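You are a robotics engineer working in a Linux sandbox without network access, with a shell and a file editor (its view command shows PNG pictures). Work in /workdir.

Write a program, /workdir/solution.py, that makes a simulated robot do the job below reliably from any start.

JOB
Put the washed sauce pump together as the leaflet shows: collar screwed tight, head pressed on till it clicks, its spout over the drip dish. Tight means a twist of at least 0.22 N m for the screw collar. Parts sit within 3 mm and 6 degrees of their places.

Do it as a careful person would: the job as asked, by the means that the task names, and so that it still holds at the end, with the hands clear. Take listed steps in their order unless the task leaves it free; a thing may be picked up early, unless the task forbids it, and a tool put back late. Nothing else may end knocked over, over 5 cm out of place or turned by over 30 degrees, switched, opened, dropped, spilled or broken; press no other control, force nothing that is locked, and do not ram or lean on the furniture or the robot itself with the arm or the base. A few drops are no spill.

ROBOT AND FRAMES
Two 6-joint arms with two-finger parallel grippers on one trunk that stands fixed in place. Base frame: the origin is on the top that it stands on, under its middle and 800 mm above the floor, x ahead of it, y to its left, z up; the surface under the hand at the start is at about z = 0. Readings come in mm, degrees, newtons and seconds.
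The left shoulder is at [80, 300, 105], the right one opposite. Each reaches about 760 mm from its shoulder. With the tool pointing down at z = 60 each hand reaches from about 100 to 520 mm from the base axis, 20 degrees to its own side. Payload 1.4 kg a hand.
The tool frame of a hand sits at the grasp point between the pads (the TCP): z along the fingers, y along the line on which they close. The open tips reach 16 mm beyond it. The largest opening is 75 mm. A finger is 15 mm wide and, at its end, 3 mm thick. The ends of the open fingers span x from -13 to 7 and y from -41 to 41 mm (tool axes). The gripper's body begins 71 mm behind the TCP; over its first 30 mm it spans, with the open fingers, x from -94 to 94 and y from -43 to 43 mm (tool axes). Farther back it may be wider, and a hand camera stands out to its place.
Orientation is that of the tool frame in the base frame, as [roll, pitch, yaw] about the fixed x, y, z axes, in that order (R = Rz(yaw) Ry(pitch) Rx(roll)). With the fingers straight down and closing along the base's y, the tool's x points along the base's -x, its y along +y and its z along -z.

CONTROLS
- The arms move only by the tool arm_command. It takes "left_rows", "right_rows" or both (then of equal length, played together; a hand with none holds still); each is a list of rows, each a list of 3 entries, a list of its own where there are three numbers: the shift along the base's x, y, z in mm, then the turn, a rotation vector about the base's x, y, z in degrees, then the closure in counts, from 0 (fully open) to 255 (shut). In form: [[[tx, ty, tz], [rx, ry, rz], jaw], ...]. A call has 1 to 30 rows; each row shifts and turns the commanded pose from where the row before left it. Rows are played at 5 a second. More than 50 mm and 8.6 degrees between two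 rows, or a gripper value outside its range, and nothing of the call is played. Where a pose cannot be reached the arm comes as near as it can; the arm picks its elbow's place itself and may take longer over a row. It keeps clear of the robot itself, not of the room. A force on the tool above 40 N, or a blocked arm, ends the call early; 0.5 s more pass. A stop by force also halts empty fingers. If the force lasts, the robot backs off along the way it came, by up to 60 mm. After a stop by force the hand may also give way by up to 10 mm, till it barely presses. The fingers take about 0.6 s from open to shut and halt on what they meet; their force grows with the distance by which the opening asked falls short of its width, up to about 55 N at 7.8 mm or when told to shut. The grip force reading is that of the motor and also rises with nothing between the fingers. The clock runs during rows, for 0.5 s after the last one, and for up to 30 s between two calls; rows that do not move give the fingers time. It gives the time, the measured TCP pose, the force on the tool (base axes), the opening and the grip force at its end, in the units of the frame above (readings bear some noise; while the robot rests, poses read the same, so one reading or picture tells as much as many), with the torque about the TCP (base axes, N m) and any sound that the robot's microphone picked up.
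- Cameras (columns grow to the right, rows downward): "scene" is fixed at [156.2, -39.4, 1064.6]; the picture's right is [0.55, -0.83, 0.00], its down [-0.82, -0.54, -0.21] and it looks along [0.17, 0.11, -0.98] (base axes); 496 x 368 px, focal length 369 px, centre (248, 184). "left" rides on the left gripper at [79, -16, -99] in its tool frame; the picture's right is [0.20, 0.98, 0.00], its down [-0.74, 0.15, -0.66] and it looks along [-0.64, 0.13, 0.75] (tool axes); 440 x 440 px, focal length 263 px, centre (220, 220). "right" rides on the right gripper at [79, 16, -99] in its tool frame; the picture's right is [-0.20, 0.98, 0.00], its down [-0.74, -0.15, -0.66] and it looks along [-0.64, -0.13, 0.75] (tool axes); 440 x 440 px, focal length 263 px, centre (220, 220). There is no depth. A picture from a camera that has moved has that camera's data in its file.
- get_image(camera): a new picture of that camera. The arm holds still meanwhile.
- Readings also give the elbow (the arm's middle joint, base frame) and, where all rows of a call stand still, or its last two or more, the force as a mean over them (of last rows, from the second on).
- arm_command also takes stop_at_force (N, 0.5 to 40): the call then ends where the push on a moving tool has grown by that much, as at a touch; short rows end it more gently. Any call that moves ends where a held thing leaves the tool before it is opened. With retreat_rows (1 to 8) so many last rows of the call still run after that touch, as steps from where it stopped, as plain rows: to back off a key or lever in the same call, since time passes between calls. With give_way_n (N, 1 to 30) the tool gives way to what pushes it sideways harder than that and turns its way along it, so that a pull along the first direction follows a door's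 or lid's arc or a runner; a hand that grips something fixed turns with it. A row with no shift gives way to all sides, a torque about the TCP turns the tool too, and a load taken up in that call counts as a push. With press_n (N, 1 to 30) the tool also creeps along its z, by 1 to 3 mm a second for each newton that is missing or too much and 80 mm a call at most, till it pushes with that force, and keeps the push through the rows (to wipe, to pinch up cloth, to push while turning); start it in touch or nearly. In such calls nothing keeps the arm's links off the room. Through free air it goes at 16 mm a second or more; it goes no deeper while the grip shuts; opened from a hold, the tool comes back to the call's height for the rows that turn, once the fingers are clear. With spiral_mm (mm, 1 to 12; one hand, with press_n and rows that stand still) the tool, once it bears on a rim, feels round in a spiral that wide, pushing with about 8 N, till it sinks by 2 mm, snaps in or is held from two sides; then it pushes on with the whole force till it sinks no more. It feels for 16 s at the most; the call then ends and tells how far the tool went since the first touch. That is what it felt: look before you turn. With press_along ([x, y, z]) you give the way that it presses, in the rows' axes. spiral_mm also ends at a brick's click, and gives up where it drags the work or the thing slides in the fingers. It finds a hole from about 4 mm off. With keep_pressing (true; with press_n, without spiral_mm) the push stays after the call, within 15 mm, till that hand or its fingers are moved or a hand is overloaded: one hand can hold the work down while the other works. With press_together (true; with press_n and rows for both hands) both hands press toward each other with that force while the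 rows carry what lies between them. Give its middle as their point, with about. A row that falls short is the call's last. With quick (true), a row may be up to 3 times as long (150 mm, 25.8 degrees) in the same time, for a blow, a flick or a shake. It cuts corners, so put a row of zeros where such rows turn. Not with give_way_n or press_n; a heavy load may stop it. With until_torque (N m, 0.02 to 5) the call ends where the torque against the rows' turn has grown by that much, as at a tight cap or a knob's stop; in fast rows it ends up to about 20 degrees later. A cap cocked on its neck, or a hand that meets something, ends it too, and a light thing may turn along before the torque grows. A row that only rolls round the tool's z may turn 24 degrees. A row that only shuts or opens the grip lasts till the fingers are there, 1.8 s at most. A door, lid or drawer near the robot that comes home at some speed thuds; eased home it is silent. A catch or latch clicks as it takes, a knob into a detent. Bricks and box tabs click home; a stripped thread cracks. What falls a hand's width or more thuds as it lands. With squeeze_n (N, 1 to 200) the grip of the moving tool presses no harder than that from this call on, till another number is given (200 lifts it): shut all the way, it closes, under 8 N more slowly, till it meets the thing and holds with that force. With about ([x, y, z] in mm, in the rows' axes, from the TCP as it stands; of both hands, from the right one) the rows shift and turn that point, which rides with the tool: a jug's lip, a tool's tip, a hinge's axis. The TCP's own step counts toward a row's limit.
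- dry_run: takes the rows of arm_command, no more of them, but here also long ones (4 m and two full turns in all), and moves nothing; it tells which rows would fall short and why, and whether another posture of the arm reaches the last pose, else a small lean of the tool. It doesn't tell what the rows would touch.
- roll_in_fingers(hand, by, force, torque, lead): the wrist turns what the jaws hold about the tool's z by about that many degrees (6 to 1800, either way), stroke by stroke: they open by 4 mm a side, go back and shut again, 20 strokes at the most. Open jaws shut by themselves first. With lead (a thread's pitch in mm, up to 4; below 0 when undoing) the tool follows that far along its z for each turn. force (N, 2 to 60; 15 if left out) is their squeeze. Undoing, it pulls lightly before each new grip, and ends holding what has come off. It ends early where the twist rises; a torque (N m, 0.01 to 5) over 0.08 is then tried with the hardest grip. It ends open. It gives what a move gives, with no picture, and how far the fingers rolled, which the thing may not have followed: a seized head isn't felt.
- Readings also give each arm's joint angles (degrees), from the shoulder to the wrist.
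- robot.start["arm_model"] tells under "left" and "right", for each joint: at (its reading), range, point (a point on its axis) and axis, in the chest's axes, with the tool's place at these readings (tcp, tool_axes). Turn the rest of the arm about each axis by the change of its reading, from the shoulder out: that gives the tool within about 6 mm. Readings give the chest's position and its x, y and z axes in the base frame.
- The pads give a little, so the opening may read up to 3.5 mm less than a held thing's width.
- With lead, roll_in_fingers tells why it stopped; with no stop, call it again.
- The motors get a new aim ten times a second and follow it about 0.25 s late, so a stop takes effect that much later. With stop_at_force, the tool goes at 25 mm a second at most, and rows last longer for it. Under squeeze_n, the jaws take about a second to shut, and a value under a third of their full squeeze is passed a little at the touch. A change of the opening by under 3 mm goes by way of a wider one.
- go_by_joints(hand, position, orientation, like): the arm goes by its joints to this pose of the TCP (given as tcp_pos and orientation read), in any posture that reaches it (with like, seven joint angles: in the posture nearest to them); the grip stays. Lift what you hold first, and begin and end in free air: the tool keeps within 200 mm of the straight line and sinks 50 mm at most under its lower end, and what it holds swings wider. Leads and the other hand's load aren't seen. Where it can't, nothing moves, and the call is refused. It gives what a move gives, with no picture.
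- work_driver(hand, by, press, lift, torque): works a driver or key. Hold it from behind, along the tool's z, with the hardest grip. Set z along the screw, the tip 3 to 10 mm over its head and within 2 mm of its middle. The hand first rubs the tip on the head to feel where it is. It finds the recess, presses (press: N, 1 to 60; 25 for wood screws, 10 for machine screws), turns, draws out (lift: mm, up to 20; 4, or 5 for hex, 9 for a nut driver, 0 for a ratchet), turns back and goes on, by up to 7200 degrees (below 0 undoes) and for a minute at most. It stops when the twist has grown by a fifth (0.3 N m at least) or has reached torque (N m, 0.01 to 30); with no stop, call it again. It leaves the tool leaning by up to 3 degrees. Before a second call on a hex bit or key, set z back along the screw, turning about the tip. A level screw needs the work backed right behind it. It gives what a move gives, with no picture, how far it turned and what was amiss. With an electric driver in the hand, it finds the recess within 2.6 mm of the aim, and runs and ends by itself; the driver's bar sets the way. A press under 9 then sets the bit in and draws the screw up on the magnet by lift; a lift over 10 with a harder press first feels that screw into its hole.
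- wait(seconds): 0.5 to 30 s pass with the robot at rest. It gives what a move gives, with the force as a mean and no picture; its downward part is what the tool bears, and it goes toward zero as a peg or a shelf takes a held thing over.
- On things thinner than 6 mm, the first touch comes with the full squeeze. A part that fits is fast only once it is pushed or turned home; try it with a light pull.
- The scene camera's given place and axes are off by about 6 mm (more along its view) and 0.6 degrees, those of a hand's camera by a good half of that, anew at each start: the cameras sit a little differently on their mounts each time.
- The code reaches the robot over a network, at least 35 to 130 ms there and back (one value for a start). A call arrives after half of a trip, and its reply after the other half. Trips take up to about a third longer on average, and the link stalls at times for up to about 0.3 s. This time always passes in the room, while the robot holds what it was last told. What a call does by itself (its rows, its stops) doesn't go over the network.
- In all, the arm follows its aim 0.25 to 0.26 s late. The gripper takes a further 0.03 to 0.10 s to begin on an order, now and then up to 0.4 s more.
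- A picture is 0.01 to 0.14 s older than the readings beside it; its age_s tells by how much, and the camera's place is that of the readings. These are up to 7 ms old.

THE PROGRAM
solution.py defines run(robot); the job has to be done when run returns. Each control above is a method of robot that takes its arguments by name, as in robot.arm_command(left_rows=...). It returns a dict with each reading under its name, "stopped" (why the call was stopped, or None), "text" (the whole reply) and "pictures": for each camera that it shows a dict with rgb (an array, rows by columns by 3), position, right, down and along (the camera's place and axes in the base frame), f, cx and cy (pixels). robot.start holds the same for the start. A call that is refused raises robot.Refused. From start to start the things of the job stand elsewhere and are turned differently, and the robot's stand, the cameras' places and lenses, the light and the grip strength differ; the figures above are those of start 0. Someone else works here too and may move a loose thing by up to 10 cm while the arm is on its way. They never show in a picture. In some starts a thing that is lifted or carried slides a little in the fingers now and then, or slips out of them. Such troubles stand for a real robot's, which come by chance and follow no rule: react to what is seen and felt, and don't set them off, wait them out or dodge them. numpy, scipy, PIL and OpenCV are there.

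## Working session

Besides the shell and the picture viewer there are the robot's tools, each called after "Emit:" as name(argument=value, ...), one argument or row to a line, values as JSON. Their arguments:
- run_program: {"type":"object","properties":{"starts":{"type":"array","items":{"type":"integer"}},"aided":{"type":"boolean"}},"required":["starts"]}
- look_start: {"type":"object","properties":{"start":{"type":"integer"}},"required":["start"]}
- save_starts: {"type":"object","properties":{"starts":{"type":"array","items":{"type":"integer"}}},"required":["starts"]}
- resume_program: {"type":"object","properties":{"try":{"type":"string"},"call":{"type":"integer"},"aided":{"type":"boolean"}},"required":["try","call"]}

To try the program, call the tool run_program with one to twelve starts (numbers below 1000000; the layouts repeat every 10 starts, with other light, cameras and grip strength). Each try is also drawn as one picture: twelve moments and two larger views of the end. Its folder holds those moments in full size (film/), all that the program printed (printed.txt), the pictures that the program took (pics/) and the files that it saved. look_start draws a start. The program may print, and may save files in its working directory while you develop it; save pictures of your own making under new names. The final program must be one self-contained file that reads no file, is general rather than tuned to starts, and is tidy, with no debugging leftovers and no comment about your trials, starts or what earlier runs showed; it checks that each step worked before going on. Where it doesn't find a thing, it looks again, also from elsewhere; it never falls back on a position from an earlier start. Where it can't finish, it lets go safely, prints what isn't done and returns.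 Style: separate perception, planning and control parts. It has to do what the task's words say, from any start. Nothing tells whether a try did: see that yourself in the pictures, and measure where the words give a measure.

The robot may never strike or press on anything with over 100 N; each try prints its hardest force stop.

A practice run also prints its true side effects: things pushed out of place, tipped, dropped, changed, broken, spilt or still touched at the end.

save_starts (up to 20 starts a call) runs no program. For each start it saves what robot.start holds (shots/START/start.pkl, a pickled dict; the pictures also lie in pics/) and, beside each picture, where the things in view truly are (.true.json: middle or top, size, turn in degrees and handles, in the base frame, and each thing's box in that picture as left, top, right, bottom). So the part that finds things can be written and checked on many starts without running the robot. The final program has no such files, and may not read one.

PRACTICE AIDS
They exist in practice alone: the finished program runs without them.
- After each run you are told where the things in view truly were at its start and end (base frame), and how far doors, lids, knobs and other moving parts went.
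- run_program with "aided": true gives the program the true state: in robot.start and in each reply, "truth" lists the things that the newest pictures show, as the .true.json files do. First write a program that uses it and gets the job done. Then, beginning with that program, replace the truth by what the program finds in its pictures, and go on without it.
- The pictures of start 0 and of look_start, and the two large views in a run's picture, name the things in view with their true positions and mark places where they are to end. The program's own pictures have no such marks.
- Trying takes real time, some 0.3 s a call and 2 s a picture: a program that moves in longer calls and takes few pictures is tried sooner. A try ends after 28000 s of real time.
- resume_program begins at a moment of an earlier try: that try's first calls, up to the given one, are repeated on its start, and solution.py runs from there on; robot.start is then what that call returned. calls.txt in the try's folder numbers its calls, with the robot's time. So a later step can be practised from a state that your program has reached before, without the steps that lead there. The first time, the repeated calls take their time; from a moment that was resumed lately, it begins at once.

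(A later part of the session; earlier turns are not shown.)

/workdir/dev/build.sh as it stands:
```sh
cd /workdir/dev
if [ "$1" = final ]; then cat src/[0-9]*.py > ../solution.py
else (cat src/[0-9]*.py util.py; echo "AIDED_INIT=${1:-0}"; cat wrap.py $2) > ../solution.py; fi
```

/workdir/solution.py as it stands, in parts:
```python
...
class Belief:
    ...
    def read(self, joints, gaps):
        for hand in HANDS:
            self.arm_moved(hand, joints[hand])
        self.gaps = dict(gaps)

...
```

```bash
cd /workdir && ls && ls dev && wc -l solution.py && diff <(cat dev/src/*.py) <(cat dev/src_022/*.py) && echo same
```

```text
dev
pics
runs
shots
solution.py
start0
al.py
b1.py
ba.py
bf.py
bf2.py
build.sh
crops.py
cu.py
d1.py
data.py
e1.py
e2.py
e3.py
e4.py
e5.py
e6.py
e7.py
ed.py
ed_edge.py
edge0.py
ends.py
er.py
err.py
err2.py
exp1.py
exp2.py
exp3.py
exp4.py
exp5.py
exp6.py
exp7.py
exp_base.py
fake.py
fakeall.sh
fing.py
found_old
found_start0.pkl
found_start1.pkl
found_start10.pkl
found_start16.pkl
found_start2.pkl
found_start3.pkl
found_start4.pkl
found_start5.pkl
found_start6.pkl
found_start7.pkl
found_start8.pkl
found_start9.pkl
h1.py
h2.py
hist.py
k0.py
kin.py
lay.py
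lib.py
mk.sh
mont.py
mv.py
ortho.py
ov.py
p1.py
pf.py
pl.py
pv.py
q1.py
ref_start0.pkl
ref_start1.pkl
ref_start10.pkl
ref_start16.pkl
ref_start2.pkl
ref_start3.pkl
ref_start4.pkl
ref_start5.pkl
ref_start6.pkl
ref_start7.pkl
ref_start8.pkl
ref_start9.pkl
rp.py
s1.py
s2.py
s3.py
s4.py
sm.py
src
src_010
src_012
src_013
src_017
src_022
stiff.py
sv.py
t.py
t.sh
t_cal.py
t_drop.py
t_ekf.py
t_find.py
t_obs.py
t_plan.py
t_ref.py
t_up.py
tab.py
tb.py
tbias.py
tc.py
tg.py
tk.py
tp.py
ts.py
tune.py
tune2.py
util.py
v
wrap.py
x_drop.py
x_res.py
x_turn.py
zo.py
2509 solution.py
same
```

```bash
cd /workdir/dev && sh build.sh final && cd .. && python -c "import ast;ast.parse(open('solution.py').read())" && grep -n -i "truth\|open(\|pickle\|debug" solution.py | head; md5sum solution.py; df -h /workdir | tail -1; free -m
```

```text
44fee67273c8b07c84a261a0069d0f58  solution.py
/dev/vda        252G  7.8G   74G  10% /
               total        used        free      shared  buff/cache   available
Mem:            3984         404        3475          13         362        3580
Swap:              0           0           0
```

```bash
cd /workdir && cat dev/src/80_job.py
```

```text
# =====================================================================================
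# The job
# =====================================================================================

class GiveUp(Trouble):
    """Trying again would not help."""


class Lost(Trouble):
    """A thing is not where it was thought to be."""

    def __init__(self, name, dropped=False):
        super().__init__(f"the {name} is not where it was")
        self.name, self.dropped = name, dropped


@dataclass
class Hold:
    """A part in a hand, on its way to a seat in the frame of `base` (None: the table), or a little `aside` of that."""
    belief: Belief
    name: str
    hand: str
    grip: Grip
    last_seen: np.ndarray
    base: str = None
    seat: Pose = None
    aside: tuple = (0, 0, 0)
    over_stem: bool = False
    mishaps: int = 0

    def seat_pose(self):
        """The seat's place, with the axes of the base; for a part that goes over the stem, right below its top."""
        seat = self.belief.pose(self.base) @ Pose(self.seat.p)
        if self.over_stem:
            x, y, z = seat.local(self.belief.pose("piston")(STEM_TOP * UP))
            seat = seat @ Pose((x, y, z - HEAD_DEPTH if self.name == "head" else 0))
        return seat @ Pose(self.aside)

    def tool_at(self, height):
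        """The tool pose that has the part so far above its seat."""
        return self.seat_pose() @ Pose(height * UP, self.seat.R) @ self.belief.value[self.name].inv()

    def offset(self):
        return self.seat_pose().inv() @ self.belief.pose(self.name) @ Pose(R=self.seat.R.T)

    def gripped(self):
        return self.belief.gaps[self.hand] > self.grip.width / 2

    def slide(self, size):
        """How the part may have slid between the pads."""
        return size ** 2 * spread((3, 0.3, 3), (1, 6, 1)), self.grip.point


def nudge(name, shift, rise, tilt, turn):
    """How a thing may have been upset: by mm across and up, by degrees of tilt and turn."""
    return {name: (spread((shift, shift, rise), (tilt, tilt, turn)), SHAPES[name].middle)}


STAND_NUDGE = nudge("stand", 4, 0.7, 0.7, 3)
HEAD_SWIVEL = {"head": (spread(1.5, (1.5, 1.5, 20)), 10 * UP)}
SUNK_PARTS = ("ball", "spring")
PECKS = np.vstack([np.zeros((3, 3)), 2.2 * spin(2, rad([0, 180, 90, 270]))[:, :, 0],
                   3.6 * spin(2, rad([45, 225, 135, 315]))[:, :, 0]])
COLLAR_TWIST, COLLAR_TWIST_READ = 0.44, 0.33


class Job:
    def __init__(self, robot):
        self.robot, self.hold, self.grasps_tried, self.found_unmoved = robot, None, [], None
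        scene = robot.start["pictures"]["scene"]
        axes = Rotation.from_matrix(np.c_[scene["right"], scene["down"], scene["along"]]).as_matrix()
        self.belief = Belief({hand: read_joints(robot.start, hand) for hand in HANDS}, Pose(scene["position"], axes))
        self.arms = Arms(robot, self.belief)

    # ---------------------------------------------------------------------- looking

    def look(self, camera, upsets=None):
        return self.belief.look(self.arms.shoot(camera).picture(), upsets)

    def free_hands(self):
        return [hand for hand in HANDS if self.hold is None or hand != self.hold.hand]

    def tour(self, views, floor):
        """Takes a picture from each (hand, readings) that can be got to, one arm after the other."""
        shots = []
        for hand in HANDS:
            postures = [q for viewer, q in views if viewer == hand]
            while postures:
                postures.sort(key=lambda q: -norm((q - self.belief.joints[hand]) * JOINT_EFFORT))
                goal = postures.pop()
                with suppress(NoWay, Stopped):
                    self.arms.park(other_hand(hand), floor)
                    self.arms.travel(hand, goal, FULL_OPENING, floor)
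                    shots.append(self.arms.shoot(hand))
        return shots

    def begin(self):
        """Measures the hand cameras against the fingers and gets the arms out of the scene camera's view."""
        for hand in HANDS:
            picture = self.robot.start["pictures"][hand]
            self.belief.see_fingers(Picture(hand, picture, picture["rgb"]))
        for hand in HANDS:
            self.arms.rise(hand)

    def survey(self):
        """Finds the board, the arms' errors, the stand and the parts."""
        belief, shots = self.belief, [self.arms.shoot("scene")]
        if not find_board(belief, shots[0]):
            raise Trouble("the drying board does not show")
        rim = belief.pose("board")(BOARD_PLATE.outline(UP)[0][::3])
        overviews = {hand: plan_survey(belief, [hand], rim, 3, SURVEY_Z, (260, 420), 0) for hand in HANDS}
        for view in overviews["left"]:
            for shot in self.tour([view], SURVEY_Z):
                belief.see_board_roughly(shot.board_picture())
                shots.append(shot)
        closer = plan_survey(belief, HANDS, work_area(belief, 20, front=-140), 12, SURVEY_Z, (170, 320), 0)
        survey = Survey(belief, shots + self.tour(overviews["right"] + closer, SURVEY_Z))
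        survey.calibrate()
        for name in survey.find(SOUGHT, work_area(belief, TILE, front=-140)):
            self.search(name)

    def search(self, name, dropped=False):
        """Looks for a thing on the table: near where it last was, if that is known, and then everywhere.

        Till it is found, the arms keep clear of its last place.
        """
        belief, floor = self.belief, SURVEY_Z
        last = belief.pose(name).p if name in belief.value else None
        if name == "stand":
            floor = max([floor] + [belief.pose(thing)(SHAPES[thing].cloud)[:, 2].max() for thing in belief.things()])
        for seed, (around, count) in enumerate(((last, 6), (None, 12), (None, 16)), 1):
            views = plan_survey(belief, self.free_hands(), work_area(belief, 20, around), count, floor,
                                (170, floor + 170), seed)
            survey = Survey(belief, self.tour(views, floor) + [self.arms.shoot("scene")])
            if not survey.find([name], work_area(belief, TILE, around), dropped):
                self.found_unmoved = name if last is not None and norm(belief.pose(name).p - last) < 8 else None
                return
        raise GiveUp(f"the {name} cannot be found")

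    def inspect(self, name, upset, steepness):
        """Whether a thing shows about where it is thought to be, from any of several sides."""
        belief = self.belief
        target = belief.pose(name)(SHAPES[name].middle)
        for turn, hand in zip(rad([180, 270, 90, 0]), 4 * self.free_hands()[::-1]):
            side = unit(spin(2, turn)[:, 0] + steepness * UP)
            with suppress(NoWay, Stopped):
                self.arms.park(other_hand(hand))
                view = plan_view(belief, hand, name, target, lambda away: 4 * away @ side)
                self.arms.travel(hand, view, FULL_OPENING)
                if self.look(hand, {**STAND_NUDGE, **upset})[name]:
                    return True
        return False

    def watch(self, hold, *cameras):
        """Measures the held part anew, with all else in view. Tells whether the stand may still be where it was."""
        if not hold.gripped():
            raise Trouble(f"the {hold.name} has slipped out")
        self.belief.loosen(hold.name, spread((0.3, 0.1, 0.3), (0.2, 0.5, 0.2)), hold.grip.point)
        if hold.over_stem:
            self.belief.loosen("piston", spread((0.3, 0.3, 0.1), (1.2, 1.2, 0)), 20 * UP)
        hold.last_seen, verdicts = self.belief.pose(hold.name).p, []
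        for camera in cameras:
            picture = self.arms.shoot(camera).picture()
            seen = self.belief.look(picture, {**STAND_NUDGE, hold.name: hold.slide(1)})
            if seen[hold.name] is False and camera == hold.hand:
                self.belief.follow(picture, hold.name, hold.slide(3))
                self.belief.see(picture, hold.name)
            if hold.over_stem and not seen["piston"]:
                self.belief.see_stem(picture)
            verdicts += [seen[name] for name in ("stand", "lid") if self.belief.root(name) == "stand"]
        return any(verdicts) or False not in verdicts

    # ---------------------------------------------------------------------- picking

    def take(self, name, grasp):
        """Closes a hand on a part, after looking at it twice on the way."""
        belief, arms, hand, grip = self.belief, self.arms, grasp.hand, grasp.grip
        if self.hold is None:
            arms.park(other_hand(hand))
        stand_off = STAND_OFF + sunk(belief.pose(name)(grip.point))
        arms.travel(hand, belief.readings_for(hand, backed(belief.pose(name) @ grasp.tool, stand_off)), grip.opening)
        belief.loosen(name, spread((0.7, 0.7, 0.3), 0.3), SHAPES[name].middle)
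        self.confirm(name, hand)
        arms.steer(hand, backed(belief.pose(name) @ grasp.tool, 22))
        self.confirm(name, hand)
        tool = belief.pose(name) @ grasp.tool
        arms.creep(hand, tool.moved(-UP), 5)
        for limit in (9, 7, 6):
            miss = tool.p - belief.pose(hand).p
            if miss @ tool.axis > limit:
                arms.relax(hand)
                raise Lost(name)
            if norm(miss) < 1.6 or limit == 6:
                break
            arms.correct(hand, tool)
        arms.jaws(hand, grip.width + 6, grip.width, grip.width - 6, 0, 0)
        if not grip.width - 6 < belief.gaps[hand] < grip.width + 3:
            raise Lost(name)
        self.hold = Hold(belief, name, hand, grip, belief.pose(name).p)
        belief.clasp(name, hand, grip.point, grip.squares)

    def confirm(self, name, hand):
        """Measures a loose part from the hand that is about to take it. Raises Lost if it has gone."""
        belief, picture = self.belief, self.arms.shoot(hand).picture()
        if not belief.look(picture, nudge(name, 4, 0.5, 0.5, 4))[name] and name != self.found_unmoved and \
                shows(View(picture, belief, name), name, belief.pose(name)) is False:
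            raise Lost(name)
        if name == "collar" and self.hold is None and wrong_way_up(belief, picture):
            belief.put(name, belief.pose(name) @ Pose(COLLAR_TOP * UP, spin(0, np.pi)), spread(1, 1))
            raise Trouble("the collar lies the other way up")

    def lift(self, hold, least):
        """Raises the part, and out of its seat if it is in there."""
        part, pose, axis = PARTS[hold.name], self.belief.pose(hold.name), UP
        seat = self.belief.pose(part.base) @ Pose(part.seat)
        least += sunk(pose(hold.grip.point))
        if norm(seat.local(pose.p)[:2]) < 15:
            lowest = seat.local(pose(SHAPES[hold.name].cloud))[:, 2].min()
            least, axis = max(least, part.entry + CLEAR - lowest), seat.axis
        self.arms.creep(hold.hand, self.arms.told(hold.hand).moved(least * axis), 8)

    def pass_over(self, hold):
        """Gives an overturned part to the other hand, which takes it the right way up."""
        belief, arms = self.belief, self.arms
        held = Grasp(hand=hold.hand, grip=hold.grip, tool=belief.value[hold.name].inv())
        place, grasp = plan_meeting(belief, hold.name, held)
        arms.park(grasp.hand)
        arms.travel(hold.hand, belief.readings_for(hold.hand, place @ held.tool))
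        self.watch(hold, hold.hand)
        try:
            self.take(hold.name, grasp)
        finally:
            arms.let_go(other_hand(self.hold.hand))
            arms.park(other_hand(self.hold.hand))
        self.watch(self.hold, grasp.hand)

    # ---------------------------------------------------------------------- placing

    def bring(self, hold, base, seat, entry, drop, symmetry):
        """Carries the part to above its seat, turned the way that suits the arm best."""
        belief, hand = self.belief, hold.hand
        seats = seat @ Pose(np.zeros((symmetry, 3)), spin(2, HEADINGS[::ROUND // symmetry]))
        tools = belief.pose(base) @ seats @ belief.value[hold.name].inv()
        merits = place_merits(Room(belief, hand, [hold.name], parked=True), hold.grip, tools,
                              belief.pose(base).axis, entry, drop) - 30 * tools.R[:, 2, 1] ** 2
        if not np.isfinite(merits.max()):
            raise NoWay(f"the {hold.name} cannot be put in place as it is held")
        hold.base, hold.seat, hold.aside = base, seats[merits.argmax()], (0, 0, 0)
        hold.over_stem = bool(base) and PARTS[hold.name].over_stem
        self.arms.park(other_hand(hand))
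        self.arms.travel(hand, belief.readings_for(hand, hold.tool_at(entry + CLEAR)))

    def post_observer(self, hold, entry, drop):
        """Sets the other hand's camera to look at the seat from the side. Gives the cameras that can see it."""
        belief, hand, other = self.belief, hold.hand, other_hand(hold.hand)
        target = hold.seat_pose()(max(entry, drop) * UP + (0, 0, 5))
        own = unit((belief.pose(hand + " camera").p - target)[:2])
        tools = [hold.tool_at(entry + CLEAR), hold.tool_at(drop), backed(hold.tool_at(drop), BACK_OFF)]
        busy = [arm_balls(hand, inverse(hand, tool)[0], FULL_OPENING) for tool in tools]

        def prefer(away):
            return -2.5 * np.abs(unit(away[:, :2]) @ own) - 3 * np.abs(away[:, 2] - 0.45)

        with suppress(NoWay):
            self.arms.travel(other, plan_view(belief, other, hold.name, target, prefer, busy), FULL_OPENING)
            return hand, other
        return hand, "scene"

    def align(self, hold, height, cameras):
        """Holds the part right above its seat."""
        self.arms.steer(hold.hand, hold.tool_at(height))
        self.watch(hold, *cameras)
        for share in (1 / 2, 1 / 3, 1 / 3, 1 / 3):
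            self.arms.steer(hold.hand, hold.tool_at(height), share)
            if share < 0.5 and hold.offset().p[2] > height + 4.5:
                raise Trouble(f"the {hold.name} is held up above its place")
            if share < 0.5 and norm(hold.offset().p[:2]) < 1.2:
                return

    def sink(self, hold, height, enough, step=2.5):
        """Lowers the part toward `height`; tells whether it got down to `enough`."""
        self.arms.creep(hold.hand, hold.tool_at(height), step)
        for _ in range(2):
            if hold.offset().p[2] > enough:
                self.arms.correct(hold.hand, hold.tool_at(max(height, hold.offset().p[2] - 2.5)))
        return hold.offset().p[2] <= enough

    def enter(self, hold, entry, drop, cameras):
        """Gets the part past the rim that it meets at `entry`: where the pictures put the opening, else beside that."""
        for hold.aside in PECKS:
            self.align(hold, entry + HOVER, cameras)
            if self.sink(hold, max(entry - 8, drop - 2), entry - 4):
                return
            self.belief.loosen("stand", spread(0.4, 0.2))
            self.arms.creep(hold.hand, hold.tool_at(entry + HOVER), 5)
            if not self.watch(hold, *cameras):
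                raise Lost("stand")
        raise Trouble(f"the {hold.name} does not go in")

    def release(self, hold):
        self.belief.attach(hold.name, hold.base)
        self.hold = None
        self.arms.let_go(hold.hand)

    def insert(self, hold):
        belief, name, part = self.belief, hold.name, PARTS[hold.name]
        self.bring(hold, part.base, Pose(part.seat), part.entry, part.drop, part.symmetry)
        belief.loosen("stand", spread(0.3, 0.15))
        cameras = self.post_observer(hold, part.entry, part.drop)
        if not self.watch(hold, *cameras):
            raise Lost("stand")
        if part.drop > part.entry:
            self.align(hold, part.drop + HOVER, cameras)
        else:
            self.enter(hold, part.entry, part.drop, cameras)
        if name == "head":
            self.press_head(hold, cameras)
        else:
            hold.over_stem, hold.aside = False, (0, 0, 0)
            self.sink(hold, part.drop or -5, part.drop + 2.5, 4 if part.drop else 3)
            self.watch(hold, *cameras)
        self.release(hold)
        self.expect_seated(hold)
        if name not in SUNK_PARTS:
            seen = [self.look(camera, {**STAND_NUDGE, **nudge(name, 2, 7, 3, 3)})[name] for camera in cameras]
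            if False in seen and not any(seen):
                raise Lost(name)

    def expect_seated(self, hold):
        """Updates the belief for a part that has left the fingers at or above its seat."""
        belief, name = self.belief, hold.name
        belief.loosen("stand", spread(0.5, 0.3))
        if name == "collar":
            belief.put("piston", Pose(PARTS["piston"].seat), spread((0.5, 0.5, 1.5), (1.2, 1.2, 0)), "barrel")
        if hold.offset().p[2] > 8:
            belief.put(name, hold.seat, spread((0.5, 0.5, 3), (1, 1, 1)), hold.base)
        tilt = 3 if name == "piston" else 1
        belief.loosen(name, spread((0.7, 0.7, 1.5), (tilt, tilt, 1)), (0, 0, 6))
        if name in SUNK_PARTS:
            belief.drop(name)

    def seated(self, name):
        """Whether a part is in its place, as last seen. The ball and the spring are there when they have sunk in."""
        if name not in self.belief.value:
            return True
        shift, tilt, turn = seat_error(self.belief, name)
        if name == "head":
            return self.hold is None and norm(shift[:2]) < 8 and ("snap" in self.arms.sounds or shift[2] < 2)
        lowest = -11 if name == "collar" else -3.5
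        return self.hold is None and norm(shift[:2]) < 3.5 and lowest < shift[2] < 3.5 and \
            max(tilt, abs(turn)) < rad(9 if name == "piston" else 4.5)

    def set_down(self, hold, spot):
        self.bring(hold, None, spot, 6, 0, ROUND if PARTS[hold.name].symmetry == ROUND else 1)
        self.align(hold, HOVER + 3, [hold.hand])
        self.sink(hold, -2, 1)
        self.release(hold)
        self.belief.loosen(hold.name, spread((1.5, 1.5, 1), (2, 2, 3)), SHAPES[hold.name].middle)
        self.look(hold.hand)

    def fit(self, name):
        """Gets one part onto its seat, by way of a stopover if need be."""
        for _ in range(4):
            if self.seated(name):
                if name in self.belief.value:
                    self.belief.attach(name, PARTS[name].base)
                self.grasps_tried = []
                return
            spot = None
            if self.hold is None:
                grasp, spot = plan_transfer(self.belief, name, self.grasps_tried)
                self.grasps_tried.append(grasp)
                self.take(name, grasp)
                self.lift(self.hold, LIFT)
                self.watch(self.hold, grasp.hand)
            if self.hold.grip not in PARTS[name].grips:
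                self.pass_over(self.hold)
            if spot is None:
                self.insert(self.hold)
            else:
                self.set_down(self.hold, spot)
                self.grasps_tried.pop()
        raise Trouble(f"the {name} does not sit right")

    # ---------------------------------------------------------------------- collar and head

    def screw_collar(self):
        """Turns the collar down stroke by stroke till it withstands the twist."""
        belief, arms, grip = self.belief, self.arms, PARTS["collar"].grips[0]
        self.fit("collar")
        hand, lean, first, last = plan_strokes(belief, grip)

        def tool(heading, sunk=0.0):
            axis = belief.pose("lid") @ Pose((0, 0, belief.value["collar"].p[2] - sunk))
            R = tool_axes(heading, lean)
            return axis @ Pose(grip.height * UP - R @ (grip.pad_x, 0, grip.bite), R)

        def arc(a, b, sunk=0.0):
            return np.array([belief.readings_for(hand, tool(a + t * (b - a), sunk))
                             for t in eased(abs(b - a) / rad(7.5))])

        def heading():
            local = belief.pose("lid").R.T @ belief.pose(hand).R[:, 1]
            return last + wrap(np.arctan2(-local[0], local[1]) - last)

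        arms.park(other_hand(hand))
        arms.travel(hand, belief.readings_for(hand, backed(tool(first), BACK_OFF)), FULL_OPENING)
        self.look(hand, STAND_NUDGE)
        arms.steer(hand, tool(first))
        for _ in range(int(rad(2000) / (first - last))):
            arms.jaws(hand, grip.width + 6, 0, 0)
            if abs(belief.gaps[hand] - grip.width + 2) > 4:
                raise Lost("collar")
            arms.play(hand, belief.readings_for(hand, tool(first, 6))[None])
            resists = arms.turn(hand, arc(first, last, 6), 0.3)
            belief.loosen("stand", spread(0.5, (0.2, 0.2, 1)))
            belief.loosen("collar", spread((0.3, 0.3, 1), (0.5, 0.5, 0)))
            self.look(hand, nudge("stand", 6, 0.5, 0.5, 15))
            if resists and belief.value["collar"].p[2] > COLLAR_TIGHT_Z + 4:
                arms.turn(hand, arc(heading(), first, 3), 0.5)
            elif resists and self.tighten(hand, heading):
                arms.let_go(hand)
                return
            arms.jaws(hand, grip.width, FULL_OPENING, FULL_OPENING)
            arms.settle(hand, arc(heading(), first))
        raise Trouble("the collar does not screw down")

    def tighten(self, hand, heading):
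        """Twists the collar harder than it must be. Tells whether it withstands that, as measured."""
        axis, middle, tight = self.belief.pose("lid").axis, self.belief.pose("collar")(12 * UP), False
        for _ in range(8):
            before = heading()
            self.arms.bear(hand, middle, -2 * axis, -COLLAR_TWIST * axis)
            tight = before - heading() < rad(1) and -self.arms.exerted(hand, middle)[1] @ axis > COLLAR_TWIST_READ
            if tight:
                break
        self.arms.relax(hand)
        return tight

    def press_head(self, hold, cameras):
        """Presses harder and harder along the stem till the head clicks."""
        arms, axis = self.arms, hold.seat_pose().axis
        arms.sounds = ""
        with suppress(Stopped):
            for force in (5, 10, 14, 17, 20, 23, 26):
                if "snap" not in arms.sounds:
                    arms.bear(hold.hand, self.belief.pose("head")(15 * UP), -force * axis)
        arms.relax(hold.hand)
        self.watch(hold, *cameras)
        if "snap" not in arms.sounds and hold.offset().p[2] > HEAD_CATCH / 3:
            raise Trouble("the head does not click")

    def aim_spout(self):
        """Looks at the head with the hands clear, and turns it on its stem till the spout is over the dish."""
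        belief, part = self.belief, PARTS["head"]
        self.fit("head")
        for _ in range(4):
            belief.loosen("head", spread(0.5, (0.5, 0.5, 2)), 10 * UP)
            if not self.inspect("head", HEAD_SWIVEL, 1.5):
                raise Lost("head")
            if abs(seat_error(belief, "head")[2]) < rad(3):
                return
            self.take("head", plan_transfer(belief, "head", self.grasps_tried)[0])
            hold = self.hold
            hold.base, hold.seat = part.base, Pose(belief.pose(part.base).local(belief.pose("head").p))
            for _ in range(2):
                self.arms.creep(hold.hand, hold.tool_at(0))
                self.watch(hold, hold.hand)
            self.release(hold)
            self.expect_seated(hold)
            self.look(hold.hand, HEAD_SWIVEL)
        raise Trouble("the spout does not stay over the dish")

    # ---------------------------------------------------------------------- the whole

    def recover(self, trouble):
        """Gets back to a state from which the step can be tried anew."""
        belief, hold = self.belief, self.hold
        if hold is not None and not hold.gripped():
            trouble = self.note_slip(hold)
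        elif hold is not None and hold.name == "head" and "snap" in self.arms.sounds and hold.base:
            self.release(hold)
        elif hold is not None:
            hold.mishaps += 1
            with suppress(NoWay):
                self.lift(hold, 10)
            if isinstance(trouble, NoWay) or hold.mishaps > 1:
                self.set_down(hold, plan_rest(belief, hold.name, hold.hand, hold.grip))
        elif "board" in belief.value:
            with suppress(NoWay):
                self.arms.let_go(self.arms.last_moved)
        if isinstance(trouble, Lost) and trouble.name in belief.value and belief.root(trouble.name) not in HANDS:
            upset = nudge(trouble.name, 6, 6, 6, 10)
            if belief.root(trouble.name) != "stand" or not self.inspect(trouble.name, upset, 0.7):
                self.search(trouble.name, trouble.dropped)

    def note_slip(self, hold):
        """A part has left the fingers: it is on its seat if it fell right above that, else somewhere below."""
        belief, self.hold = self.belief, None
        if hold.base is not None and norm(hold.offset().p[:2]) < 6:
            belief.attach(hold.name, hold.base)
            self.expect_seated(hold)
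        else:
            x, y, _ = below = (hold.last_seen + belief.pose(hold.name).p) / 2
            belief.put(hold.name, standing(x, y, resting_height(belief.pose("board"), below, 1)), spread(1, 1))
        self.arms.jaws(hold.hand, hold.grip.width)
        with suppress(NoWay):
            self.arms.let_go(hold.hand)
        return Lost(hold.name, dropped=True)

    def persist(self, step, *arguments):
        """Does a step, and recovers and tries anew after each mishap."""
        trouble = None
        for _ in range(7):
            try:
                if trouble is not None:
                    self.recover(trouble)
                return step(*arguments)
            except GiveUp:
                raise
            except Trouble as mishap:
                trouble = mishap
        raise trouble

    def finish(self):
        """Puts down whatever is still held and gets the hands clear."""
        hold = self.hold
        with suppress(Trouble):
            if hold is not None and hold.gripped():
                self.lift(hold, 10)
                self.set_down(hold, plan_rest(self.belief, hold.name, hold.hand, hold.grip))
        for hand in (self.arms.last_moved, other_hand(self.arms.last_moved)):
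            with suppress(Trouble):
                if self.arms.opening[hand] == 0:
                    self.arms.let_go(hand)
            with suppress(Trouble):
                self.arms.park(hand)

    def run(self):
        steps = [("find the parts", self.survey)]
        for name in PARTS:
            steps.append((f"fit the {name}", self.fit, name))
            if name == "collar":
                steps.append(("screw the collar tight", self.screw_collar))
        steps.append(("turn the spout over the dish", self.aim_spout))
        try:
            self.begin()
            while steps:
                self.persist(*steps[0][1:])
                steps.pop(0)
        except Trouble as trouble:
            print(f"Stopped: {trouble}. Not done: {', '.join(step[0] for step in steps)}.")
        if "board" in self.belief.value:
            self.finish()


def run(robot):
    Job(robot).run()
```

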